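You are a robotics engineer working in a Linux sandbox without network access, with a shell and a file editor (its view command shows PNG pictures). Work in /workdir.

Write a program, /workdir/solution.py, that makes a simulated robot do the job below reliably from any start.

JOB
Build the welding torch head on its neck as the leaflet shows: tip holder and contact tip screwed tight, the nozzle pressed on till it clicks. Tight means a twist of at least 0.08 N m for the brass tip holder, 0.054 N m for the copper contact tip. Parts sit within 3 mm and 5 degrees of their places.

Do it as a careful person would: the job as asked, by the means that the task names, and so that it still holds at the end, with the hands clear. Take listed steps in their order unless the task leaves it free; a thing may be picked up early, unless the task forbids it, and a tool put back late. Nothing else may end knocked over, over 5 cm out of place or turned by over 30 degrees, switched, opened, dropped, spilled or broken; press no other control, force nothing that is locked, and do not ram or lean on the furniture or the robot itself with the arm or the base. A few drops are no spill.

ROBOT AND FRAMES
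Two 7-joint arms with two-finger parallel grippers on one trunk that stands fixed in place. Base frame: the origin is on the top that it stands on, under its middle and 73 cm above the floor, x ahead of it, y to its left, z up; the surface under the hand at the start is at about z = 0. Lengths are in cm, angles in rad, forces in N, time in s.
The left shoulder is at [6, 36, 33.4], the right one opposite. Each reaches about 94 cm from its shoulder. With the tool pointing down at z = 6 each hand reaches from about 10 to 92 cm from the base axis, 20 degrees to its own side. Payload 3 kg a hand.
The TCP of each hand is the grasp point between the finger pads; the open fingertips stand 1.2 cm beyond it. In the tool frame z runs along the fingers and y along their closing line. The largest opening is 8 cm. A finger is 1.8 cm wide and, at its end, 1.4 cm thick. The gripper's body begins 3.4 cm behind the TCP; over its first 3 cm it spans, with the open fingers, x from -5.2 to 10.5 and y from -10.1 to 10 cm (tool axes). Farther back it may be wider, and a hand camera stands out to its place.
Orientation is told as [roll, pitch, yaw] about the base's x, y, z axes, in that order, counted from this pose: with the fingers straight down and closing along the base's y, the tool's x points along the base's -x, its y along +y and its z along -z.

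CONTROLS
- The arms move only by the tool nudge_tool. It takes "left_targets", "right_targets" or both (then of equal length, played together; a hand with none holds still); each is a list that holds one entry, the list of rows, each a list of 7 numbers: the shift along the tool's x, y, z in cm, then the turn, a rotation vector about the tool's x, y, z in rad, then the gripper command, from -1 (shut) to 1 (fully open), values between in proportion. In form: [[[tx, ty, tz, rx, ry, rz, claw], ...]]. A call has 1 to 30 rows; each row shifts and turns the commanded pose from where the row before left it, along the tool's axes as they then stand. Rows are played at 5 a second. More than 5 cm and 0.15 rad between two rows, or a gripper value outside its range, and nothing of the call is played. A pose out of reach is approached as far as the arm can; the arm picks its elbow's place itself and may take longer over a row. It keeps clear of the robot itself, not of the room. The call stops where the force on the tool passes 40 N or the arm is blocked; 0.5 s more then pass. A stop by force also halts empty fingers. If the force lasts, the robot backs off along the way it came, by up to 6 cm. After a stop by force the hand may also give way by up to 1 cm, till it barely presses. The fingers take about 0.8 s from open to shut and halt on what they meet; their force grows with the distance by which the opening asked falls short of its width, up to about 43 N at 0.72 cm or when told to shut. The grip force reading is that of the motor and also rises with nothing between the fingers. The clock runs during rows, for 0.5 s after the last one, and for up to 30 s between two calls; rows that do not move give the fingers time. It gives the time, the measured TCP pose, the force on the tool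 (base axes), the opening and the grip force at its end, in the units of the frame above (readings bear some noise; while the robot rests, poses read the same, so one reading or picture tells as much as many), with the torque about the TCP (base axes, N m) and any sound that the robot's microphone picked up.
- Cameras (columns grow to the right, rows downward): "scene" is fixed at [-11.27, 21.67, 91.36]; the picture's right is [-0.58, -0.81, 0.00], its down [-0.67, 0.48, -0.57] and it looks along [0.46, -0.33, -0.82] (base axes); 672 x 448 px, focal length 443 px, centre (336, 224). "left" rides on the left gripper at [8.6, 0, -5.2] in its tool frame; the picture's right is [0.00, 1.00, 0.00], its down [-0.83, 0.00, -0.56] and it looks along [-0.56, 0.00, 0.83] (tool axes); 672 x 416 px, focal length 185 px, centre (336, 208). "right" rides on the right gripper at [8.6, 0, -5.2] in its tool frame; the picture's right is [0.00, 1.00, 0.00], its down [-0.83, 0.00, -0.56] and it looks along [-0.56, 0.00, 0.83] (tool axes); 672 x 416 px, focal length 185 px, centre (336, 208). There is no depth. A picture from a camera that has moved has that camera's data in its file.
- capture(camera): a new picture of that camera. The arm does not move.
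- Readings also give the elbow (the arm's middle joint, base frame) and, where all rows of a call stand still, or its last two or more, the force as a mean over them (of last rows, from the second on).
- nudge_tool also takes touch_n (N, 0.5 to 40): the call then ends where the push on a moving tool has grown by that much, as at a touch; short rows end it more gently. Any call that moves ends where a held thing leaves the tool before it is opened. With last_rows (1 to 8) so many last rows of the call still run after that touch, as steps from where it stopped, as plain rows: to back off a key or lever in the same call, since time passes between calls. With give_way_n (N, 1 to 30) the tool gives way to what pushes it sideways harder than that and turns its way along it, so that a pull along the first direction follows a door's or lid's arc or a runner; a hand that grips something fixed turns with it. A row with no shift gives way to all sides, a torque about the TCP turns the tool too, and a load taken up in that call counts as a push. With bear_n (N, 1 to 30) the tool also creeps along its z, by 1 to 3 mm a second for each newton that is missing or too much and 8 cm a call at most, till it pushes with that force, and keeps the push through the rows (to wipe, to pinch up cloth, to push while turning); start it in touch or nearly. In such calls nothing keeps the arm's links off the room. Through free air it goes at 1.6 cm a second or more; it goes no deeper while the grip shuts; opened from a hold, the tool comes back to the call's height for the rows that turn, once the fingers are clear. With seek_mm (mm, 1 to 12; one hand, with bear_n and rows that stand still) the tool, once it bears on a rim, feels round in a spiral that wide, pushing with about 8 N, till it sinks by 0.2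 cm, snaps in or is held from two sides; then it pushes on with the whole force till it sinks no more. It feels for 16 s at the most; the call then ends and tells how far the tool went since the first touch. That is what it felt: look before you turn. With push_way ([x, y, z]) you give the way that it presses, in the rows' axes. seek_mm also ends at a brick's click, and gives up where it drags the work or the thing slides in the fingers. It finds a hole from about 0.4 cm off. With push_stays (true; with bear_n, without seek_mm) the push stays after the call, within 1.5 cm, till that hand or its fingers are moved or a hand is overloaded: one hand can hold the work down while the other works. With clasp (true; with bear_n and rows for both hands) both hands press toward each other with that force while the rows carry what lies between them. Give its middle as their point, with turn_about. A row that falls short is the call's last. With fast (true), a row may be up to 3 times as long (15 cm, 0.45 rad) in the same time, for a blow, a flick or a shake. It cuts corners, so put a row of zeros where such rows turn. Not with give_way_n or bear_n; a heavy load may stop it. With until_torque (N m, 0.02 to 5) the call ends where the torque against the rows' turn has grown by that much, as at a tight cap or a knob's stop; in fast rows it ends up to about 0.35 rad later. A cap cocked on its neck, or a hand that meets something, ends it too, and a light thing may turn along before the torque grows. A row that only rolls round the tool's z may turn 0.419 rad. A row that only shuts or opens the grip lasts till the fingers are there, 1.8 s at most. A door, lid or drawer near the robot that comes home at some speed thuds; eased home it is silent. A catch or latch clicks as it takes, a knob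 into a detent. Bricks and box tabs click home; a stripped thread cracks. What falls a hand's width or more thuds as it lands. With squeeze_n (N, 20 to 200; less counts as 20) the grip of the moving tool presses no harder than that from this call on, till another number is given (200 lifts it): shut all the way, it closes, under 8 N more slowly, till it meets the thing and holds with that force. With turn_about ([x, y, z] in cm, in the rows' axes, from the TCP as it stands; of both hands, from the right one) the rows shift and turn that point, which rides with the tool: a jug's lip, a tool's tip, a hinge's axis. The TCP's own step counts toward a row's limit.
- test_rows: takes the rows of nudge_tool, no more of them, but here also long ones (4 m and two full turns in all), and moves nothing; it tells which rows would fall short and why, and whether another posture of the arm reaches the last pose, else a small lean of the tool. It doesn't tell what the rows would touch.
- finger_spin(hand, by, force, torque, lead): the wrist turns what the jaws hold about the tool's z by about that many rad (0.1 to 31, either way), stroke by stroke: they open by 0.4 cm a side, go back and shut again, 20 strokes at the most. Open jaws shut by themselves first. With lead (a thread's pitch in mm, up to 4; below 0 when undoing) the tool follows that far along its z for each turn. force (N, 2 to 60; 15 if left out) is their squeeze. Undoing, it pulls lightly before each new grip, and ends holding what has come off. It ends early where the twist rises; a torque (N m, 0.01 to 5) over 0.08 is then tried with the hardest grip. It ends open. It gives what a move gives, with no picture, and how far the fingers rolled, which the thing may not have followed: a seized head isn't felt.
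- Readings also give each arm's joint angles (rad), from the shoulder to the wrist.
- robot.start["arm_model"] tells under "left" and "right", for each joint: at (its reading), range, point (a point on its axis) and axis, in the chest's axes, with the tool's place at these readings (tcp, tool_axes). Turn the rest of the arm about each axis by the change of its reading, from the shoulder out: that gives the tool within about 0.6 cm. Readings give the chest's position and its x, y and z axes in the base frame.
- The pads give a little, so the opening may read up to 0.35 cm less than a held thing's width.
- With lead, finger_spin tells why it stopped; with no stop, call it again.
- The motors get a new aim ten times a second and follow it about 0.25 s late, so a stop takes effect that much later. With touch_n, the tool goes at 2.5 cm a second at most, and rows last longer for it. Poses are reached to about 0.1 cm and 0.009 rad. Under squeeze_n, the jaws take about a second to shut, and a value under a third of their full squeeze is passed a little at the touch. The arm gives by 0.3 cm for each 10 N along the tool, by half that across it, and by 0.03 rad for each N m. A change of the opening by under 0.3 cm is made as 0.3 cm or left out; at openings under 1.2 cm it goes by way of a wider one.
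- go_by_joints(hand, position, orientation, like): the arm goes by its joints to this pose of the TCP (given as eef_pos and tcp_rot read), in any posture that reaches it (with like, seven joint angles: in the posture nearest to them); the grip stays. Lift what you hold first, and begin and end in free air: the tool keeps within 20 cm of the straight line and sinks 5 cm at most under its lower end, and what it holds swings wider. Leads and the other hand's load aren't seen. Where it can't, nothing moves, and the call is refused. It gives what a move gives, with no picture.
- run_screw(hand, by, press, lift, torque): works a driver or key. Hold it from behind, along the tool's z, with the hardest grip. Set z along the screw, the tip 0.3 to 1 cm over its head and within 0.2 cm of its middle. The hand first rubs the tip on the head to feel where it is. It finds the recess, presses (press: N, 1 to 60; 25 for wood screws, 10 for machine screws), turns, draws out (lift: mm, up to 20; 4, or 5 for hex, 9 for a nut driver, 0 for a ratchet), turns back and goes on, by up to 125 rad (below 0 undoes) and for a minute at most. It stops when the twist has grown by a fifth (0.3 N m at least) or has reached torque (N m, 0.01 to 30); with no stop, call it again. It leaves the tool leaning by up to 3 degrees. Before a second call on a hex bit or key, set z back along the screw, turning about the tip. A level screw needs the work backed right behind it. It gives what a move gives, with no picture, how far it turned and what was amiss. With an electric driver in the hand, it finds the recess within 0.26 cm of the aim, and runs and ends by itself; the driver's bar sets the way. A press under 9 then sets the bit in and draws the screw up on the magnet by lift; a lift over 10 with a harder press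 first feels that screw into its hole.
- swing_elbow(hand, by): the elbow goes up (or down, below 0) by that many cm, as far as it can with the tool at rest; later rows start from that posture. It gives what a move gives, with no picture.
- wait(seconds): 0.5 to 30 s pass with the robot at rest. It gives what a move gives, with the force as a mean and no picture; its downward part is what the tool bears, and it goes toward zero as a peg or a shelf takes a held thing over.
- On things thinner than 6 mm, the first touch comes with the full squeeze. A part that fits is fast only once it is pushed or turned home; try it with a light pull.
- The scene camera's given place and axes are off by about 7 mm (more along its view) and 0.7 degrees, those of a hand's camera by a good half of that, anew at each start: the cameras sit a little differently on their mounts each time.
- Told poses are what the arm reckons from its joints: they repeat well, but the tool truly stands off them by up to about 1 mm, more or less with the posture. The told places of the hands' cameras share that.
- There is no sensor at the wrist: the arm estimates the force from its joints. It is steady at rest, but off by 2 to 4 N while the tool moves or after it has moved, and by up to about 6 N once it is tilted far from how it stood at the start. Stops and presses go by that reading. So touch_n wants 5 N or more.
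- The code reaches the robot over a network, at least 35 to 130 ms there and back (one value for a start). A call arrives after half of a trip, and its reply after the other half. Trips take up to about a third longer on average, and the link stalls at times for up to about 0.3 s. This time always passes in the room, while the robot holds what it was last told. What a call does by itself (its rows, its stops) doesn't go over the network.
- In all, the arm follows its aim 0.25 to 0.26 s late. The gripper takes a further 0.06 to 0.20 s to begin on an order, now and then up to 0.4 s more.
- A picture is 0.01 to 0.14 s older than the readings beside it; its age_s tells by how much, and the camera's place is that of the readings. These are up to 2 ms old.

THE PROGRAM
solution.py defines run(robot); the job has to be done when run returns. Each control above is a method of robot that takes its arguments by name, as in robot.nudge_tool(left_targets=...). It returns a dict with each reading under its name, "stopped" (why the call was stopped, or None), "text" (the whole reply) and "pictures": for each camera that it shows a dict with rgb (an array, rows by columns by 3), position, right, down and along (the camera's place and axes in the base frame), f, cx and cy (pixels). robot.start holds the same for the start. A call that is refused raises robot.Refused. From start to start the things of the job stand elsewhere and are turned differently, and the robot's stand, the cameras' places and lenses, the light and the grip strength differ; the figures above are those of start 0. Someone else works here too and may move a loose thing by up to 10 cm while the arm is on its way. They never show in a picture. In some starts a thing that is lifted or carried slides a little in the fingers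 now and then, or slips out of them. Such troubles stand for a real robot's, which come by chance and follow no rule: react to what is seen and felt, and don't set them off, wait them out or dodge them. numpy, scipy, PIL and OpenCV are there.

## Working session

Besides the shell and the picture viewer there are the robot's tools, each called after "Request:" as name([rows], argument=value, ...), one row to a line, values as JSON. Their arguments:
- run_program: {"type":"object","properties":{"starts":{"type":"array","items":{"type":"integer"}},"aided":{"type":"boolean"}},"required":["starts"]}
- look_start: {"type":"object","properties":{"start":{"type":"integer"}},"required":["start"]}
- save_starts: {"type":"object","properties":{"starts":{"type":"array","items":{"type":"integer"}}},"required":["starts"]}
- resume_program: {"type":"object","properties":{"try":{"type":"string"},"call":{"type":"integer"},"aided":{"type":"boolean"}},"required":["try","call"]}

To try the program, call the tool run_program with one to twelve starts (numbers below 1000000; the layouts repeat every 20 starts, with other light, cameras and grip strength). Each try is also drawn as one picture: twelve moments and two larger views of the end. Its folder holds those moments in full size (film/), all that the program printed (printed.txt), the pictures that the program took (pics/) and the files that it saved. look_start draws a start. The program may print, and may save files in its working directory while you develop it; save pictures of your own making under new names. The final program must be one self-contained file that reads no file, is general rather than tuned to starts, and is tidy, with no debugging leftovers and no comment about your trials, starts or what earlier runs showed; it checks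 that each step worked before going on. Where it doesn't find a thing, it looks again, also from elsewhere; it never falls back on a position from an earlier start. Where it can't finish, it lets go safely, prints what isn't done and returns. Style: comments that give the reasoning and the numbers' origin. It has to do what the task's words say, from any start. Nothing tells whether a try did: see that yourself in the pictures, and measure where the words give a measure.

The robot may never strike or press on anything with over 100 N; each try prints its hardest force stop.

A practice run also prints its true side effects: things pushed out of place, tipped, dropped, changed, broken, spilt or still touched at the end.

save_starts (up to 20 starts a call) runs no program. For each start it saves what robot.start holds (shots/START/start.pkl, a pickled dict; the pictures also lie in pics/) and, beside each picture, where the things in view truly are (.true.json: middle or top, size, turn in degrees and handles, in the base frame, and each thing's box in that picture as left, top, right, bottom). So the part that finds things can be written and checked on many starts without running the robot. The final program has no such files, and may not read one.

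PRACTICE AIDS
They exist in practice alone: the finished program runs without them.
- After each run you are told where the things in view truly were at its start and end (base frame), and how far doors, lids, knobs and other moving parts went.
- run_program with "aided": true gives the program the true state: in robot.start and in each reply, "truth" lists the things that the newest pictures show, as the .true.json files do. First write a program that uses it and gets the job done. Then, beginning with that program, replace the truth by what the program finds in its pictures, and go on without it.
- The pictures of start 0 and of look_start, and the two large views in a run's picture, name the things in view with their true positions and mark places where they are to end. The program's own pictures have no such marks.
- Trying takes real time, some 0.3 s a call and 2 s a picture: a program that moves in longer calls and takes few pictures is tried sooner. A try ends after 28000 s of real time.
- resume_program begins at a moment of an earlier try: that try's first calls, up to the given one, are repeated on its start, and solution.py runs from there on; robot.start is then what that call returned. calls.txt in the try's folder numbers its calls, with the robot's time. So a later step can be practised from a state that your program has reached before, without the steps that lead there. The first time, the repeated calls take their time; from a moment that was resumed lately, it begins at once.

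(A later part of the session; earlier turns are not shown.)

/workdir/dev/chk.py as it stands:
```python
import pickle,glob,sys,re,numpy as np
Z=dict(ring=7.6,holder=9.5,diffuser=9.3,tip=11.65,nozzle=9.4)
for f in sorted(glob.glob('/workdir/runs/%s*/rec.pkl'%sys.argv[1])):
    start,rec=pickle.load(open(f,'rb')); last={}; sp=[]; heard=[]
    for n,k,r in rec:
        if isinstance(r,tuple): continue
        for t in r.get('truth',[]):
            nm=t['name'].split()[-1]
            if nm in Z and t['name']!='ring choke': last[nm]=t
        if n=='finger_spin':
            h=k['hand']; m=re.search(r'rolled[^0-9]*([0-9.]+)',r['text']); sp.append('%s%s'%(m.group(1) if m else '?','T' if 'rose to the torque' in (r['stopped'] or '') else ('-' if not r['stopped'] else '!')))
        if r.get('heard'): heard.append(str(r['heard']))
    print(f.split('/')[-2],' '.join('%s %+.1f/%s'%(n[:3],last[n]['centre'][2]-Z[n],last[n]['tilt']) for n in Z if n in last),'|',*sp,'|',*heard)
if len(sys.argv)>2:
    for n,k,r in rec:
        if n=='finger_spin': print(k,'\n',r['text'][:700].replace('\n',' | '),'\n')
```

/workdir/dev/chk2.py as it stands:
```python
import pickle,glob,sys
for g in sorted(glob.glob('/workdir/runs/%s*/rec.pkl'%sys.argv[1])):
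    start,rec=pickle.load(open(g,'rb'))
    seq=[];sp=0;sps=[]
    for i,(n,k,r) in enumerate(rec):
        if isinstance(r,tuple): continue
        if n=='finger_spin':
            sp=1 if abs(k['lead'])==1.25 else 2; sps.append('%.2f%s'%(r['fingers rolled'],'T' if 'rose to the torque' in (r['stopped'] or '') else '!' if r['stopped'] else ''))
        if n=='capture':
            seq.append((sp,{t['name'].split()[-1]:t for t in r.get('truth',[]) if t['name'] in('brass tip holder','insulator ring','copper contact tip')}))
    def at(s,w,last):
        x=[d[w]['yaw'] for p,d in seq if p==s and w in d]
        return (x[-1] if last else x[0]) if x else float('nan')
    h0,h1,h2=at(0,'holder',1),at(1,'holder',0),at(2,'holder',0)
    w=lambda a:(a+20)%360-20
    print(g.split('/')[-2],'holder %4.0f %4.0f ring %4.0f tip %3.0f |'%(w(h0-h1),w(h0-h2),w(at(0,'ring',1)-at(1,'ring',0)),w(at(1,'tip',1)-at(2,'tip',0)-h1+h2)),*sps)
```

```bash
cd /workdir; P=$(ls runs | tail -1 | cut -c1-3); python3 dev/chk.py $P | sed 's/|.*|/|/'; python3 dev/chk2.py $P
```

```text
065_start212 rin +0.0/0 hol +0.0/0 dif +0.0/0 tip +0.0/0 noz +0.1/1 | snap
065_start213 rin +0.0/0 hol +0.0/0 dif +0.0/0 tip +0.0/0 noz +0.1/0 | snap
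065_start214 rin +0.0/0 hol +0.0/0 dif +0.0/0 tip +0.0/0 noz +0.1/2 | snap
065_start215 rin +0.0/0 hol +0.0/0 dif +0.0/0 tip +0.0/0 noz +0.1/1 | snap
065_start216 rin +0.0/0 hol +0.0/0 dif +0.0/0 tip +0.0/0 noz +0.1/1 | snap
065_start217 rin +0.0/0 hol +0.0/0 dif +0.0/0 tip +0.0/0 noz +0.1/1 | snap
065_start218 rin +0.0/0 hol +0.0/0 dif +0.0/0 tip +0.0/0 noz +0.1/1 | snap
065_start219 rin +0.0/0 hol +0.0/0 dif +0.0/0 tip +0.0/0 noz +0.1/1 | thud thud snap
065_start220 rin +0.0/0 hol -7.5/180 dif -8.2/0 tip -11.2/90 noz -8.2/90 |
065_start221 rin +0.0/0 hol +0.0/0 dif +0.0/0 tip +0.0/0 noz +0.1/0 | snap
065_start224 rin +0.0/1 hol +0.0/0 dif +0.0/1 tip +0.0/0 noz +0.2/1 | snap
065_start229 rin +0.0/0 hol +0.0/0 dif +0.0/0 tip +0.0/0 noz +0.1/1 | thud snap
065_start212 holder   -4   -4 ring    0 tip  -3 | 20.25 4.68T -4.00 12.86T -4.00 14.15T -4.00 15.04T 0.04T 20.25 4.57T 0.04T
065_start213 holder   19   19 ring    0 tip  -3 | 19.55 7.05T -4.00 2.29T 0.77T 16.93 7.94T 0.04T
065_start214 holder   16   16 ring    0 tip  -3 | 20.07 6.79T -4.00 3.00T 0.35T 17.10 7.68T 0.04T
065_start215 holder    3    3 ring    0 tip  -2 | 17.28 8.22T -4.00 4.00T 0.04T 20.25 4.57T 0.04T
065_start216 holder   -6   -6 ring   -8 tip  -2 | 20.07 6.98T -4.00 1.94T 0.04T 20.07 5.01T 0.04T
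065_start217 holder   14   14 ring    1 tip   1 | 19.37 7.05T -4.00 3.16T 0.04T 19.20 6.37T 0.04T
065_start218 holder   -4   -4 ring    1 tip  -2 | 20.07 7.89T -4.00 2.55T 0.04T 20.07 5.01T 0.04T
065_start219 holder    3    3 ring    0 tip  -7 | 19.20 9.69T -4.00 9.98T -4.00 4.01T 0.99 17.45 9.65T 0.99
065_start220 holder  nan  nan ring  nan tip nan |
065_start221 holder    4    4 ring   -1 tip  -2 | 20.25 6.81T -4.00 1.97T 0.04T 20.25 4.55T 0.04T
065_start224 holder   -4   -4 ring   12 tip   2 | 20.25 7.07T -4.00 1.13T 0.26T 20.25 4.55T 0.04T
065_start229 holder    8    8 ring    0 tip  -4 | 20.25 5.20T -4.00 3.91T 0.99 20.25 4.55T 0.04T
```

```bash
cd /workdir && grep -n -A32 ">> screw" runs/065_start212/log.txt | head -34 | cut -c1-250; echo ======; grep -n -B14 -A6 "slipped" runs/065_start220/log.txt | cut -c1-220 | head -60
```

```text
369:>> screw (, left, holder@[32.06 -3.    9.94]/[-0. -0.  1.])
370-#294 nudge l t 478.3 [32.07, -3.02, 13.41] [0.002, -0.003, -0.496] op 5.99 F [0.5, 0.2, -0.7] targets=4 
371-#295 nudge l t 479.5 [32.07, -3.02, 13.4] [0.002, -0.003, -0.496] op 2.39 F [0.4, 0.1, -0.8] targets=1 
372-#296 nudge l t 482.3 [32.07, -3.02, 10.95] [0.002, -0.003, -0.496] op 2.39 F [-0.7, 1.4, 0.6] targets=11 touch_n=7.0 
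373-#297 finge l t 544.7 [32.0, -2.98, 10.67] [-0.003, -0.017, 1.223] op 2.22 F [-0.5, 0.5, 0.4] by=31 force=22 torque=0.12 lead=1.25  fingers rolled: 20.246 strokes: 7
374-#298 finge l t 578.7 [32.01, -3.0, 10.63] [-0.007, 0.007, -3.005] op 2.22 F [-0.4, 0.7, 1.5] by=31 force=22 torque=0.12 lead=1.25 the twist at the wrist rose to the torque asked for fingers rolled: 4.677 strokes: 4
375-#299 finge l t 602.3 [32.0, -3.01, 10.71] [-0.004, 0.009, -2.161] op 2.2 F [-0.5, 0.3, 0.7] by=-4.0 force=60 torque=0.3 lead=-1.25  fingers rolled: -3.997 strokes: 3
376-#300 nudge l t 603.9 [31.95, -3.03, 20.99] [-0.004, 0.007, -2.161] op 2.5 F [0.0, 1.0, -0.5] targets=5 
377-#301 go_by l t 607.1 [31.98, -3.06, 20.99] [-0.002, 0.002, -0.498] op 2.5 F [-0.3, 1.5, 0.1] 
378-#302 test l eve every row is in reach
379-#303 nudge l t 609.8 [32.03, -3.03, 12.99] [-0.002, 0.001, -0.5] op 2.5 F [-0.4, 1.2, 0.1] targets=10 
380-#304 nudge l t 610.5 [32.03, -3.03, 12.99] [-0.002, 0.001, -0.5] op 2.5 F [-0.3, 1.1, 0.0] targets=1 
381-#305 nudge l t 613.3 [32.03, -3.02, 10.48] [-0.002, 0.001, -0.5] op 2.5 F [0.1, 1.5, 0.9] targets=11 touch_n=7.0 
382-#306 finge l t 672.5 [31.94, -3.02, 10.65] [0.0, 0.002, -2.895] op 2.3 F [-1.0, 1.0, 0.0] by=31 force=22 torque=0.12 lead=1.25 the twist at the wrist rose to the torque asked for fingers rolled: 12.863 strokes: 7
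383-#307 finge l t 696.1 [32.0, -3.03, 10.73] [0.003, 0.003, -2.061] op 2.2 F [-0.2, 0.7, 0.2] by=-4.0 force=60 torque=0.3 lead=-1.25  fingers rolled: -3.997 strokes: 3
384-#308 nudge l t 697.7 [31.95, -3.03, 21.03] [0.003, 0.003, -2.061] op 2.5 F [-1.2, 2.0, -0.7] targets=5 
385-#309 go_by l t 700.7 [31.98, -3.02, 21.0] [0.0, -0.003, -0.499] op 2.5 F [0.2, 0.1, -0.2] 
386-#310 test l eve every row is in reach
387-#311 nudge l t 703.4 [32.04, -2.97, 12.98] [0.0, -0.003, -0.501] op 2.5 F [0.4, 1.3, 1.0] targets=10 
388-#312 nudge l t 704.2 [32.04, -2.97, 12.98] [0.0, -0.003, -0.501] op 2.5 F [0.5, 1.3, 1.0] targets=1 
389-#313 nudge l t 707.0 [32.04, -3.01, 10.47] [0.0, -0.003, -0.501] op 2.5 F [-0.5, 0.8, 0.4] targets=11 touch_n=7.0 
390-#314 finge l t 768.1 [32.05, -2.97, 10.66] [0.0, 0.009, -2.319] op 2.31 F [-0.1, 2.3, 0.6] by=31 force=22 torque=0.12 lead=1.25 the twist at the wrist rose to the torque asked for fingers rolled: 14.155 strokes: 7
391-#315 finge l t 791.6 [31.99, -2.97, 10.75] [0.005, 0.004, -1.476] op 2.2 F [-0.4, 0.4, 0.7] by=-4.0 force=60 torque=0.3 lead=-1.25  fingers rolled: -3.997 strokes: 3
392-#316 nudge l t 793.2 [31.93, -2.99, 20.96] [0.005, 0.004, -1.476] op 2.5 F [-0.2, -0.2, -0.2] targets=5 
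393-#317 go_by l t 795.5 [32.01, -3.01, 21.0] [-0.002, -0.003, -0.497] op 2.5 F [-0.3, 1.4, 0.3] 
394-#318 test l eve every row is in reach
395-#319 nudge l t 798.2 [32.0, -2.98, 12.98] [-0.002, 0.0, -0.501] op 2.5 F [-0.7, 1.5, 1.1] targets=10 
396-#320 nudge l t 799.0 [32.0, -2.98, 12.98] [-0.002, 0.0, -0.501] op 2.5 F [-0.8, 1.4, 1.1] targets=1 
397-#321 nudge l t 801.8 [32.04, -2.98, 10.45] [-0.002, 0.0, -0.501] op 2.5 F [-0.8, 0.1, 2.5] targets=11 touch_n=7.0 
398-#322 finge l t 864.9 [31.98, -3.01, 10.65] [0.0, 0.012, -2.292] op 2.31 F [0.1, 0.6, 0.7] by=31 force=22 torque=0.12 lead=1.25 the twist at the wrist rose to the torque asked for fingers rolled: 15.045 strokes: 7
399-#323 finge l t 876.4 [31.99, -3.0, 10.65] [0.0, 0.01, -2.347] op 2.19 F [-0.2, 0.1, 1.3] by=1.0 force=30 torque=0.14400000000000002 lead=1.25 the twist at the wrist rose to the torque asked for fingers rolled: 0.035 strokes: 2
400-#324 nudge l t 877.4 [31.99, -3.0, 10.65] [0.0, 0.01, -2.347] op 3.79 F [-0.1, 0.0, 1.3] targets=1 
401-#325 nudge l t 878.4 [31.96, -3.03, 13.27] [0.0, 0.01, -2.347] op 3.79 F [-0.6, 0.7, 0.1] targets=2 
--
======
239-#200 nudge l t 352.1 [37.62, -20.89, 1.3] [0.0, -0.002, -0.808] op 2.28 F [1.2, -0.1, 1.0] targets=12 touch_n=7.0 
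240-#201 capture left ring [37.0, -8.0, 7.6]/0 diffuser [12.9, -3.3, 1.1]/0 holder [37.6, -20.8, 0.7]/90 tip [39.4, -22.5, 0.5]/90 nozzle [28.4, -23.5, 1.2]/90
241-  = shows (v201, holder@[ 37.61 -20.84   0.69]/[-0.69  0.72  0.  ]) -> True 0.0s
242-  = wide_bore_votes (holder@[ 37.62 -20.85   0.7 ]/[-0.68  0.73  0.  ], (v174, v182, v190, v198, v201)) -> 0.558 0.0s
243-  = settle (holder@[ 37.61 -20.84   0.69]/[-0.69  0.72  0.  ], (v174, v182, v190, v198, v201)) -> holder@[ 37.62 -20.85   0.7 ]/[-0.68  0.73  0.  ] 0.2s
244-#202 nudge l t 353.8 [37.61, -20.9, 1.3] [0.0, -0.002, -0.817] op 2.28 F [0.4, 0.6, 0.6] targets=4 
245-#203 nudge l t 354.7 [37.61, -20.9, 1.3] [0.0, -0.002, -0.817] op 1.32 F [0.4, 0.7, 0.8] targets=1 squeeze=40 
246-  = grip holder@[ 37.62 -20.85   0.7 ]/[-0.68  0.73  0.  ] held holder@[0.03 0.   0.6 ]/[ 1.  0. -0.]
247-#204 nudge l t 355.9 [37.61, -20.89, 4.84] [0.0, -0.002, -0.817] op 1.32 F [-2.1, -1.0, -0.8] targets=3 
248->> set_down (, left)
249-#205 test l eve every row is in reach
250-#206 test l eve every row is in reach
251-#207 test l eve every row is in reach
252-#208 nudge l t 359.0 [26.85, -1.56, 7.93] [-0.003, -0.005, -0.056] op 0.0 F [1.3, -0.9, 1.4] targets=17 stopped in row 11 (left hand): the held thing left the tool; the comma
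253:!! Attempt 2: the tip holder slipped out of the fingers.
254->> recover ()
255-#209 nudge l t 360.4 [26.84, -1.57, 7.91] [-0.003, -0.005, -0.058] op 1.01 F [-0.5, -2.0, 0.4] targets=1 
256-#210 nudge l t 361.9 [26.86, -1.53, 12.97] [-0.003, -0.005, -0.058] op 1.01 F [0.8, -1.9, -2.0] targets=5 
257->> fit (, tip holder)
258->> inspect (, tip holder)
259->> survey ()
```

View /workdir/runs/065_start220/film.png

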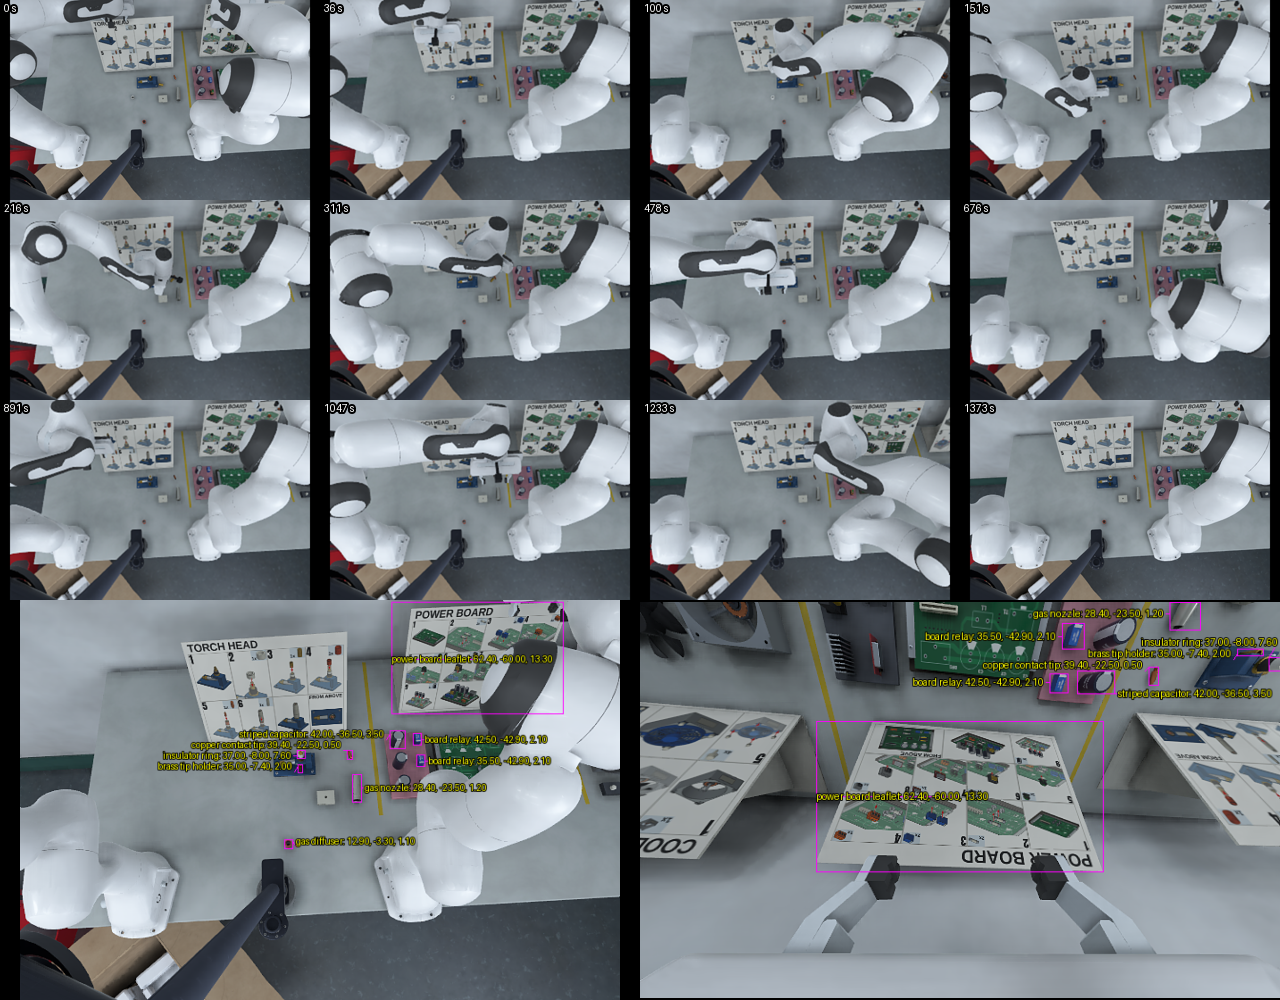

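```bash
cd /workdir && wc -l src/*.py && cat src/55_grasps.py && cat src/45_room.py
```

```text
   76 src/10_basics.py
  174 src/20_camera.py
  195 src/30_parts.py
  308 src/45_room.py
   65 src/48_joints.py
  267 src/50_arm.py
  147 src/55_grasps.py
  105 src/60_sight.py
  442 src/70_job.py
 1779 total


# ---------------------------------------------------------------- choosing a grasp

class Grasp(NamedTuple):
    """A pose and an opening for the fingers, and what it is good for: "fit" (the part can go
    straight onto the neck), "pass" (to the other hand), "shift" (to a free place on the bench,
    and into a better pose) or "drag" (a fingertip draws it out of a corner, along `way`)."""
    purpose: str
    p: np.ndarray
    R: np.ndarray
    opening: float
    cost: float
    way: np.ndarray = None


FINGER_GAP = 0.13  # under the fingertips, which reach 1.2 cm beyond the TCP and are 1.8 cm wide


def standing(solid):
    return abs(solid.axis[2]) > 0.85


def off_bench(grasp):
    sunk = FINGER_GAP - extent(grasp.p, grasp.R, gripper_boxes(grasp.opening)[:2])[0][2]
    return grasp._replace(p=grasp.p + UP * max(sunk, 0))


def grasps_from_above(solid):
    """A standing part by its upper end; in a tight place with the hand leaning, or higher up."""
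    shape, upright = solid.shape, solid.axis[2] > 0
    height, up = (shape.top_grip, solid.axis) if upright else (shape.length - shape.top_grip, -solid.axis)
    pitches, yaws = np.radians([0, 10, -10, 20, -20, -25, 30, 40]), np.radians(np.arange(0, 360, 15))
    for pitch, higher, yaw in grid(pitches, [0, 0.4], yaws):
        R = frame(-up, -heading(yaw)) @ turn([0, pitch, 0])
        # The pads' lower ends, 0.7 cm beyond the TCP, stay on the part's axis.
        p = solid.point(height) - 0.7 * (up + R[:, 2]) + higher * up
        yield off_bench(Grasp("fit" if upright else "shift", p, R, 2 * shape.radius + 1.4, 4 * abs(pitch) + 2 * higher))


def side_grasp(solid, purpose, height, opening, skew=0.0, pitch=0.0, cost=0.0):
    """Over the point that far up a lying part. Without skew, the camera is at its bottom end."""
    over = unit(UP - solid.axis * solid.axis[2])
    R = turn(skew * over) @ frame(-over, -solid.axis) @ turn([0, pitch, 0])
    reach = 1.2 * np.cos(pitch) + 0.9 * abs(np.sin(pitch))
    p = solid.point(height) + over * max(reach + FINGER_GAP - solid.shape.radius, 0)
    return off_bench(Grasp(purpose, p, R, opening, cost))


def passing_grasps(solid):
    if solid.shape.low_grip:
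        for lying in (solid, solid.flipped())[:1 + solid.shape.reversible]:
            for spare, cost in ((1.6, 0.0), (1.0, 0.5)):
                yield side_grasp(lying, "pass", solid.shape.low_grip, 2 * solid.shape.radius + spare, cost=cost)


def shifting_grasps(solid):
    """Any hold on a lying part. One that is askew turns the part as the fingers close."""
    length, width = solid.shape.length, 2 * solid.shape.radius
    for pitch, flip in grid(np.radians([0, -10, 10, -20, 20, 30, 40]), [0, np.pi]):
        for share, skew in grid([0.5, 0.3, 0.7, 0.15, 0.85], np.radians([0, -12, 12, -24, 24])):
            yield side_grasp(solid, "shift", share * length, width + 1.0 + 2.2 * abs(skew), skew + flip, pitch,
                             abs(pitch) + 2 * abs(skew) + 3 * abs(share - 0.5))
        if length < 4:  # end to end; beside a wall, with only one half of the pads
            grasp = side_grasp(solid, "shift", length / 2, length + 1.0, np.pi / 2 + flip, pitch, abs(pitch) + 0.7)
            for aside in (0.0, -0.3, 0.3, -0.55, 0.55):
                yield grasp._replace(p=grasp.p + aside * np.cross(UP, solid.axis), cost=grasp.cost + 2 * abs(aside))


def freedom(points, things):
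    """The room for a hand round some places, up to 6 cm: the level gap to each thing, less its height."""
    gaps = np.linalg.norm((things[:, :3] - points[..., None, :])[..., :2], axis=-1) - things[:, 3]
    return min(np.min(gaps - np.minimum(things[:, 2], 5)), 6)


def dragging_grasps(solid, things):
    """A fingertip pressed on a part draws it along, as the pad grips better than the bench does.
    Across its axis a lying part rolls instead: half as far as the finger goes, and as far again
    along the fingertip, which limits the way. The tips of both shut fingers serve, or one open one."""
    shape, rolls, slides = solid.shape, not standing(solid), [0, -3, 3, -6, 6]
    along = unit(solid.axis * [1, 1, 0]) if rolls else heading(0)
    aside, spine = np.cross(UP, along), solid.point([0, shape.length / 2, shape.length])
    tops = (solid.point(np.array([0.5, 0.28, 0.72]) * shape.length) + shape.radius * UP if rolls
            else [solid.at + shape.length / 2 * UP])
    for yaw, pitch, finger in grid(np.radians(np.arange(0, 360, 30)), np.radians([0, -20, 20]), [0, -1, 1]):
        if rolls and pitch and abs(np.sin(yaw)) > 0.1:
            continue  # the edge of a leaning fingertip has to lie across the part
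        R = turn(yaw * UP) @ frame(-UP, -along) @ turn([0, pitch, 0])
        tip = R @ [-0.9 * np.sign(pitch), 4.65 * finger, 1.2]
        half = np.min([0.9, 0.7 if finger else 1.4] / (np.abs(aside @ R[:, :2]) + 1e-6)) - 0.25
        for top, begin in [(top, begin) for top in tops for begin in ((0, -half, half) if rolls else (0,))]:
            p = top + begin * aside - tip
            if clearance(p, R, gripper_boxes(8.0 * abs(finger)), things) > 0.05:
                for slide, far in grid(slides, [0, -half - begin, half - begin] if rolls else slides)[1:]:
                    gain = freedom(spine + slide * along + far * aside, things)
                    yield Grasp("drag", p, R, 8.0 * abs(finger), abs(pitch) + abs(finger) / 2 - gain,
                                slide * along + (1 + rolls) * far * aside)


def clear_grasps(solid, room):
    """Grasps at which the hand touches nothing else: the most useful kind first, and within a
    kind the easiest and roomiest."""
    things = room.obstacles(solid.at, solid.shape)

    def gap(grasp, shift=0.0):
        return min(clearance(grasp.p + shift, grasp.R, gripper_boxes(grasp.opening), things), 1.5)

    for kind in [grasps_from_above] if standing(solid) else [passing_grasps, shifting_grasps]:
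        clear = [grasp for grasp in kind(solid) if gap(grasp) > 0.05]
        yield from sorted(clear, key=lambda grasp: grasp.cost - gap(grasp))
    for grasp in sorted(dragging_grasps(solid, things), key=lambda grasp: grasp.cost):
        if all(gap(grasp, share * grasp.way) > 0.05 for share in np.linspace(1, 0, 7)):
            yield grasp


def follow(grasp, old, new):
    """A grasp moved level with the part, when a closer look has placed that better."""
    R = np.eye(3) if standing(old) else bend(unit(old.axis * [1, 1, 0]), unit(new.axis * [1, 1, 0]))
    return grasp._replace(p=np.r_[(new.at + R @ (grasp.p - old.at))[:2], grasp.p[2]], R=R @ grasp.R)


def free_places(held, room):
    """Poses at which a held part rests on the open bench, with room to take it from either end."""
    # The hand leans, as far as the bench lets it, so that the part lies level or stands. One that
    # would stand on its head, or a ring on its edge, is leant beyond its balance and left to topple.
    pitch = -((np.arctan2(held.axis[0], held.axis[2]) + np.pi / 4) % (np.pi / 2) - np.pi / 4)
    if abs(held.axis[1]) > 0.85:
        pitch = 0.0
    elif abs(held.axis[0]) > 0.7 if held.shape is RING else held.axis[2] > 0.7 and not held.shape.reversible:
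        pitch += 0.7
    lean = turn([0, np.clip(pitch, -0.3, 0.7), 0])
    height = -balls_of(held.out_of(np.zeros(3), TOOL_DOWN @ lean))[:, 2].min()
    # Nearer the robot than this, the arms get in each other's way.
    places = grid(np.arange(20, 39, 2.0), np.arange(-24, 25, 2.0), [0.0])
    places = places[(cells_at(ndimage.binary_erosion(room.open_bench, iterations=15), places) > 0.5)
                    & (np.hypot(places[:, 0] - 6, np.abs(places[:, 1]) - 36) > 26)]
    middle, hand = np.array([28, 0, 0]), gripper_boxes(6.0)
    things = room.obstacles(middle, held.shape)
    places = sorted(places, key=lambda place: 0.1 * np.linalg.norm(place - middle) - freedom(place, things))
    for least in (1.5, 0.3):
        for place in places:
            for yaw in (np.pi / 2, -np.pi / 2, 0.0, np.pi):
                R = down(yaw) @ lean
                p = off_bench(Grasp("shift", place - R @ held.at * [1, 1, 0] + height * UP, R, 6.0, 0.0)).p
                later = [clearance(place + 1.4 * UP, down(yaw + flip), hand, things) for flip in (0, np.pi)]
                if clearance(p, R, hand, things) > 0.3 and min(later) > least:
                    yield p, R


# ---------------------------------------------------------------- the bench and what stands on it

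CELL = 0.2  # cm to a cell of the maps
BENCH = np.stack(np.meshgrid(np.arange(-4, 60, CELL), np.arange(-50, 50, CELL), [0.0], indexing="ij"), -1)[:, :, 0]
# The neck's stand as boxes round the neck's foot, y toward the gas pipe: plate, post, clamp, pipe.
STAND = np.array([((-3.5, -3.9, 0), (3.5, 8.4, 0.7)), ((-2, -3.1, 0), (2, -1.2, 3.2)),
                  ((-1.65, -3.05, 0), (1.65, 1.9, 5.05)), ((-0.8, 1.9, 0), (0.8, 8.2, 3.4))])
PLATE = STAND[0, 1, 2]
SCREWS = np.array([(x, y, 0.55) for x in (-2.7, 2.7) for y in (-3.1, 7.6)])  # the plate's, 0.8 cm across
RACK = np.array([(-2, -2.5, 0), (2, 2.5, 1.2)])
SLEEVE = Shape("neck's sleeve", None, [(0, 1.24), (0.45, 1.24), (0.45, 0.98), (1.95, 0.98)], (0, 0), 5.05)
# The leaflet stands like an easel, 42 cm wide and 26.5 cm high; its face leans back by this much.
LEAN = 0.58
WALL = 66.0  # the hands stay short of this; the wall behind the bench is some 70 cm ahead
# The robot's own fixed parts as balls (x, y, z, radius): the arms' feet, and the mast between
# them with its foot and bracket.
ROBOT = np.array([(5, y, z, 10) for y in (-36, 36) for z in range(0, 45, 4)] + [(1, 0, z, 3) for z in range(10, 60, 2)]
                 + [(0, 0, 0, 5.5), (0, 0, 3, 5.5), (0, 0, 6, 5.5), (5, 0, 9, 3.8)], float)


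def top_view(view, z):
    """A picture redrawn on the level plane at height z, and where that plane is in sight."""
    points = BENCH + z * UP
    return sample(view.rgb, view.project(points)), view.sees(points)


def agreed(maps):
    """The mean of (values, in sight) maps over the views; nil where fewer than two see a place."""
    count = sum(seen.astype(int) for _, seen in maps)
    return (sum(values * seen for values, seen in maps) / np.maximum(count, 1) * (count >= 2)).astype(np.float32)


def peaks(values, blur, count):
    """The bench places of a map's highest peaks, after a blur of so many cm."""
    values = cv2.GaussianBlur(values, (0, 0), blur / CELL)
    tops = (values == ndimage.maximum_filter(values, int(4 * blur / CELL))) & (values > 0.15 * values.max())
    return BENCH[tops][np.argsort(-values[tops])[:count]]


def box_surface(low, high, spacing):
    """Points on the faces of a box."""
    points = grid(*[np.linspace(a, b, int((b - a) / spacing) + 2) for a, b in zip(low, high)])
    return points[np.any(np.isclose(points, low) | np.isclose(points, high), 1)]


def balls(points, radius):
    return np.column_stack([points, np.broadcast_to(radius, len(points))])


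def extent(p, R, boxes):
    """The lowest and the highest coordinates of a hand's boxes in the base frame."""
    middles, halves = p + boxes.mean(1) @ R.T, (boxes[:, 1] - boxes[:, 0]) / 2 @ np.abs(R.T)
    return (middles - halves).min(0), (middles + halves).max(0)


def clearance(p, R, boxes, obstacles):
    """How far a hand's boxes are from the balls, the wall and, fingers apart, the bench."""
    local = R.T @ (obstacles[:, :3] - p).T
    gaps = np.maximum(np.maximum(boxes[:, 0, :, None] - local, local - boxes[:, 1, :, None]), 0)
    nearest = np.min(np.sqrt(np.sum(gaps ** 2, 1).min(0)) - obstacles[:, 3], initial=99)
    low, high = extent(p, R, boxes[2:])
    return min(nearest, low[2] - 0.3, WALL - high[0])


def balls_of(solid, margin=0.1):
    """A solid as rings of small balls."""
    shape = solid.shape
    s, angle = grid(np.linspace(0.01, shape.length - 0.01, int(shape.length / 0.4) + 2), np.arange(12) * np.pi / 6).T
    u, v = across(solid.axis)
    out = np.outer(np.cos(angle), u) + np.outer(np.sin(angle), v)
    return balls(solid.point(s) + np.interp(s - shape.length / 2, shape.s, shape.r)[:, None] * out, margin)


def find_rectangle(views, box, coloured):
    """The best match, from 0 to 1, of a box's top to a colour, with its middle and its yaw."""
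    values = agreed([(coloured(rgb), seen) for rgb, seen in (top_view(view, box[1, 2]) for view in views)])
    cells, matches = grid(*[np.arange(-45, 46) * CELL] * 2, [0.0]), []
    for yaw in np.radians(np.arange(0, 180, 2)):
        outside = np.max((np.abs(cells @ turn(yaw * UP)) - (box[1] - box[0]) / 2)[:, :2], 1).reshape(91, 91)
        # The colour just inside the edge and not just outside; the middle may be covered.
        weights = np.float32(-outside * np.exp(-(outside / 0.8) ** 2))
        match = cv2.filter2D(values, -1, weights / weights[weights > 0].sum())
        matches.append((match.max(), BENCH.reshape(-1, 3)[match.argmax()], yaw))
    return max(matches, key=lambda match: match[0])


def find_rack(views):
    """The middle and axes of the empty rack for contact tips, or None."""
    match, middle, yaw = find_rectangle(
        views, RACK, lambda rgb: np.clip(np.minimum(warmth(rgb), 0.1 - warmth(rgb)) / 0.025, 0, 1))
    return (middle, turn(yaw * UP)) if match > 0.45 else None


def find_stand(views):
    """The neck and the axes of its stand, or None. The neck is near one end of the blue plate."""
    low, high = STAND[0]
    _, middle, yaw = find_rectangle(views, STAND[0], lambda rgb: np.clip(-warmth(rgb) / 0.12, 0, 1))
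    found = []
    for axes in (turn(yaw * UP), turn((yaw + np.pi) * UP)):
        guess = Solid(NECK, middle - axes @ [0, (low[1] + high[1]) / 2, 0] + 8.0 * UP, UP)
        found.append((*search([guess], views, grid(*[np.arange(-0.8, 0.81, 0.1)] * 2, [0.0]))[0], axes))
    score, neck, axes = max(found, key=lambda entry: entry[0])
    return (refine(neck, views, np.eye(3), [0.2, 0.2] + [1e-3] * 4), axes) if score > 0.4 else None


def leaflet_face(views, details, before, half):
    """The face of a leaflet 4 to 30 cm beyond a place, judged `half` cm to each side: a point on its
    foot, and axes with x level into it; or None. Only on the true face does its print look alike
    from all places: by 1.1 to 3.5, against 0.6 at most where there is none."""
    face = grid(np.arange(1, 20, 0.5), np.arange(-half, half + 0.1, 0.5)) @ [[LEAN, 0, 1], [0, 1, 0]]
    feet, matches = before + np.outer(np.arange(4, 30, 0.25), heading(0)), []
    for yaw in np.radians(np.arange(-20, 20.1, 1.0)):
        points = feet[:, None] + face @ turn(yaw * UP).T
        seen = np.array([sample(detail, view.project(points)) for view, detail in zip(views, details)])
        energy = np.sum(seen ** 2, (0, 2))
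        likeness = (np.sum(seen.sum(0) ** 2, 1) - energy) / (energy + 0.1 * len(face))
        matches.append((likeness.max(), feet[likeness.argmax()], turn(yaw * UP)))
    likeness, foot, axes = max(matches, key=lambda match: match[0])
    return (foot, axes) if likeness > 0.85 else None


def leaflet_middle(views, foot, axes):
    """Along its foot, the paper is brighter than the bench from all places; beyond its ends it isn't."""
    feet, paper = foot + np.outer(np.arange(-45, 45, 0.25), axes[:, 1]), []
    face = feet[:, None] + np.outer(np.arange(0.5, 6, 0.5), axes @ [LEAN, 0, 1])
    for view in views:
        lit, bench = (sample(view.rgb, view.project(at)).mean(-1) for at in (face, face * [1, 1, 0] - 5 * axes[:, 0]))
        paper.append(np.where(view.sees(face).all(1), np.percentile(lit, 75, axis=1) - np.median(bench, 1), np.inf))
    paper = np.tanh(np.nan_to_num(np.min(paper, 0), posinf=0) / 15)
    aside = np.abs(np.arange(-25, 25.1, 0.25))
    return feet[np.correlate(paper, np.where(aside < 21, 1 / 21, -1 / 4), "valid").argmax() + len(aside) // 2]


def find_leaflets(views, neck):
    """The (middle of the foot, axes, half width) of the leaflet behind the neck, and of the
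    neighbours' beside it, which are taken to fill the row; nothing if the first doesn't show."""
    details = []
    for view in views:
        grey = view.rgb.mean(2)
        detail = cv2.GaussianBlur(grey, (0, 0), 1.5) - cv2.GaussianBlur(grey, (0, 0), 5)
        details.append(np.pad((np.tanh(detail / 10) * view.unscreened())[1:-1, 1:-1], 1))
    rough = leaflet_face(views, details, neck.at * [1, 1, 0], 10)
    if not rough:
        return []
    before = np.array([neck.at[0], leaflet_middle(views, *rough)[1], 0])
    own = leaflet_face(views, details, before, 20)
    others = [leaflet_face(views, details, before + [0, y, 0], 10) for y in (-53, 53)]
    return [(*own, 21.0)] + [(*other, 28.0) for other in others if other] if own else []


def find_clutter(views, known):
    """The map's cells under other work: broad dark or coloured patches that are not `known`."""
    odd = agreed([((np.ptp(rgb, axis=2) > 0.26 * rgb.max(2)) | (rgb.mean(2) < 64), seen)
                  for rgb, seen in (top_view(view, 0.5) for view in views)])
    disc = cv2.getStructuringElement(cv2.MORPH_ELLIPSE, (21, 21))  # wider than any part or tape
    broad = cv2.morphologyEx(np.uint8((odd > 0.45) & ~known), cv2.MORPH_OPEN, disc)
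    return ndimage.binary_fill_holes(cv2.morphologyEx(broad, cv2.MORPH_CLOSE, disc, iterations=2))


def resting_poses(shape, place):
    """The ways a part can rest on the bench at a place: on either end, or on its side."""
    steps = 36 if shape.length > 5 else 24
    axes = [UP, -UP] + [heading(2 * np.pi * i / steps) for i in range(steps)]
    if shape.reversible:
        axes = axes[:1] + axes[2:2 + steps // 2]
    return [Solid(shape, place + UP * (shape.length / 2 if axis[2] else shape.radius), axis) for axis in axes]


def cells_at(values, points):
    return ndimage.map_coordinates(np.float32(values), (points - BENCH[0, 0]).reshape(-1, 3).T[:2] / CELL, order=1)


def standing_out(solid, values):
    """How much higher a map is on a part than a little way outside it."""
    inside = solid.at + 0.8 * (balls_of(solid)[:, :3] - solid.at)
    rim = np.array([heading(angle) for angle in np.arange(12) * np.pi / 6]) * (solid.shape.radius + 1.1)
    outside = solid.point([0.2, solid.shape.length - 0.2])[:, None] + rim
    return np.clip(cells_at(values, inside).mean() - max(np.percentile(cells_at(values, outside), 70), 0), 0, 1)


def best_resting_pose(shape, place, floors, views, span, blur):
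    """The (score, solid) that fits best within `span` of a place, on a floor at one of these heights."""
    steps = np.linspace(-span, span, 13)
    ranked = [solid for _, solid in search(resting_poses(shape, place), views[:3], grid(steps, steps, floors), blur)]
    # Blur takes more from a standing part, whose mouth lies close inside its outline.
    fitted = [refine(solid, views, np.eye(3), [0.3, 0.3, 0.2, 0.1, 0.1, 0.15], (2 * blur, 2, 1.5))
              for rank, solid in enumerate(ranked) if rank < 3 or solid.axis[2]]
    return search(fitted, views)[0]


def find_part(shape, views, allowed, floors):
    """Where a part may lie, as (score, solid): at the patches of its finish, the pose whose
    outline fits best. The true part scores 0.6 to 0.9."""
    values = agreed([(shape.finish.shows(rgb), seen)
                     for rgb, seen in (top_view(view, shape.radius + 0.3) for view in views)])
    values = ndimage.grey_closing(values, 5)  # over a bore's dark mouth
    blur, found = (shape.radius + shape.length / 2) / 3, []
    # Less the surroundings' share, so that large things of the same finish don't count.
    for place in peaks((values - cv2.GaussianBlur(values, (0, 0), 3 * blur / CELL)) * allowed, blur, 9):
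        seeing = sorted((view for view in views if view.sees(place + UP)),
                        key=lambda view: np.linalg.norm(view.at - place))
        score, solid = best_resting_pose(shape, place, floors(place), seeing, 0.15 * shape.length + 0.4, 1.5)
        if shape.finish.mix or cells_at(allowed, solid.at) > 0.5:  # a leaflet's foot looks like a pale part
            found.append((score * (0.4 + 0.6 * standing_out(solid, values)), solid))
    return found


class Room:
    """What the hands must keep clear of, as small balls, and what blocks the cameras' sight."""

    def __init__(self):
        self.neck, self.boards = None, []
        self.loose = {}  # where each part that is still to be fitted was last seen
        self.built = []  # the parts on the neck
        self.doubted = {shape: [] for shape in PARTS}  # places where a closer look didn't show it

    def survey(self, views):
        """Find the things that stay; false if the neck or the leaflet doesn't show."""
        stand = find_stand(views)
        leaflets = stand and find_leaflets(views, stand[0])
        if not leaflets:
            return False
        self.place_stand(*stand)
        things, covered = [ROBOT], np.zeros(BENCH.shape[:2], bool)
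        for foot, axes, half in leaflets:
            face = np.array([[(0, -half, -1), (1, half, 31)]])
            self.boards.append((foot, frame(axes @ [LEAN, 0, 1], axes[:, 0]), face))
            local = (BENCH - foot) @ axes
            covered |= (local[..., 0] > -0.2) & (np.abs(local[..., 1]) < half)
            # The face and the easel's two ends. The radii are margins for how well each thing was
            # found; there is none at the leaflet's foot, where a part may lie.
            back, y, z = grid(np.arange(0.8, 18), np.linspace(0.3 - half, half - 0.3, int(2 * half)), range(27)).T
            shell = np.column_stack([back + LEAN * z, y, z])[(back < 1) | (np.abs(y) > half - 0.5)]
            things.append(balls(foot + shell @ axes.T, np.interp(shell[:, 2], [1, 4], [0.7, 1.4])))
        clutter = find_clutter(views, self.at_plate(BENCH) | covered)
        things += [balls(BENCH[::5, ::5][clutter[::5, ::5]] + z * UP, 0.7) for z in (1, 3, 5, 7)]  # up to 7 cm high
        self.open_bench = ~covered & ~ndimage.binary_dilation(clutter, np.ones((3, 3)), 12)
        for x, y, _, radius in ROBOT[ROBOT[:, 2] == 0]:
            self.open_bench &= np.hypot(BENCH[..., 0] - x, BENCH[..., 1] - y) > radius + 1.5
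        rack = find_rack(views)
        if rack:
            self.open_bench &= np.any(np.abs((BENCH - rack[0]) @ rack[1]) > RACK[1] + 0.3, -1)
            things.append(balls(rack[0] + box_surface(*RACK, 0.6) @ rack[1].T, 0.4))
        self.fixed = np.vstack(things)
        return True

    def place_stand(self, neck, axes):
        """With a margin of 0.15 cm, but hardly any on top, where a part may lie."""
        base, margin = np.r_[neck.at[:2], 0], [0.1, 0.1, 0]
        self.neck, self.stand = neck, (base, axes)
        things = [balls(base + box_surface(low - margin, high + margin, 0.4) @ axes.T, 0.05) for low, high in STAND]
        things += [balls(base + SCREWS @ axes.T, 0.45), balls_of(self.on_neck(SLEEVE)), balls_of(self.on_neck(NECK))]
        self.stand_balls = np.vstack(things)

    def at_plate(self, places):
        """Which places are on the stand's plate, or within 1.5 cm of it."""
        local = ((places - self.stand[0]) @ self.stand[1])[..., :2]
        return np.all((local > STAND[0, 0, :2] - 1.5) & (local < STAND[0, 1, :2] + 1.5), -1)

    def floors(self, place):
        return [0.0, PLATE] if self.at_plate(place) else [0.0]

    def locate(self, views, least=0.45):
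        """Look for loose parts that score this much; the ones most easily told go first, and then
        claim their places."""
        allowed = self.open_bench.copy()
        for shape in (DIFFUSER, HOLDER, TIP, NOZZLE, RING):
            if shape not in self.built:
                found = [(score - 0.15 * sum(np.linalg.norm(solid.at - at) < 1.5 for at in self.doubted[shape]), solid)
                         for score, solid in find_part(shape, views, allowed, self.floors) if score > least]
                if found:
                    self.loose[shape] = max(found, key=lambda pair: pair[0])[1]
            if shape in self.loose:
                spine = self.loose[shape].point(np.linspace(0, shape.length, 9))
                allowed &= np.linalg.norm((BENCH[:, :, None] - spine)[..., :2], axis=-1).min(2) > shape.radius + 0.3

    def on_neck(self, shape, neck=None):
        """A shape at its seat."""
        return Solid(shape, np.r_[(neck or self.neck).at[:2], shape.seat + shape.length / 2], UP)

    @property
    def top(self):
        return max(shape.seat + shape.length for shape in [NECK] + self.built)

    def screens(self):
        if not self.neck:
            return []
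        column = [(-0.7, -0.7, 0), (0.7, 0.7, max(shape.seat + shape.length for shape in [SLEEVE] + self.built))]
        return [(*self.stand, np.r_[STAND[1:], [column]])] + self.boards

    def obstacles(self, near, but=None):
        """The balls within a hand's size of a place, less those of one part."""
        solids = [self.on_neck(shape) for shape in self.built] + list(self.loose.values())
        found = np.vstack([self.fixed, self.stand_balls]
                          + [balls_of(solid, 0.2) for solid in solids if solid.shape is not but])
        return found[np.linalg.norm(found[:, :3] - near, axis=1) < 32]

    def clearance(self, p, R, opening, held=None):
        """How far a hand at this pose, with what it holds, is from touching anything."""
        boxes = gripper_boxes(opening)
        if held:
            half = np.abs(held.axis) * held.shape.length / 2 + np.sqrt(np.abs(1 - held.axis ** 2)) * held.shape.radius
            boxes = np.r_[boxes, [(held.at - half, held.at + half)]]
        if not self.neck:  # till the survey, all that is known is that the leaflets stand far out
            return min(WALL - extent(p, R, boxes)[1][0], p[2] - (27 if p[0] > 40 else 15))
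        return clearance(p, R, boxes, self.obstacles(p, held and held.shape))
```

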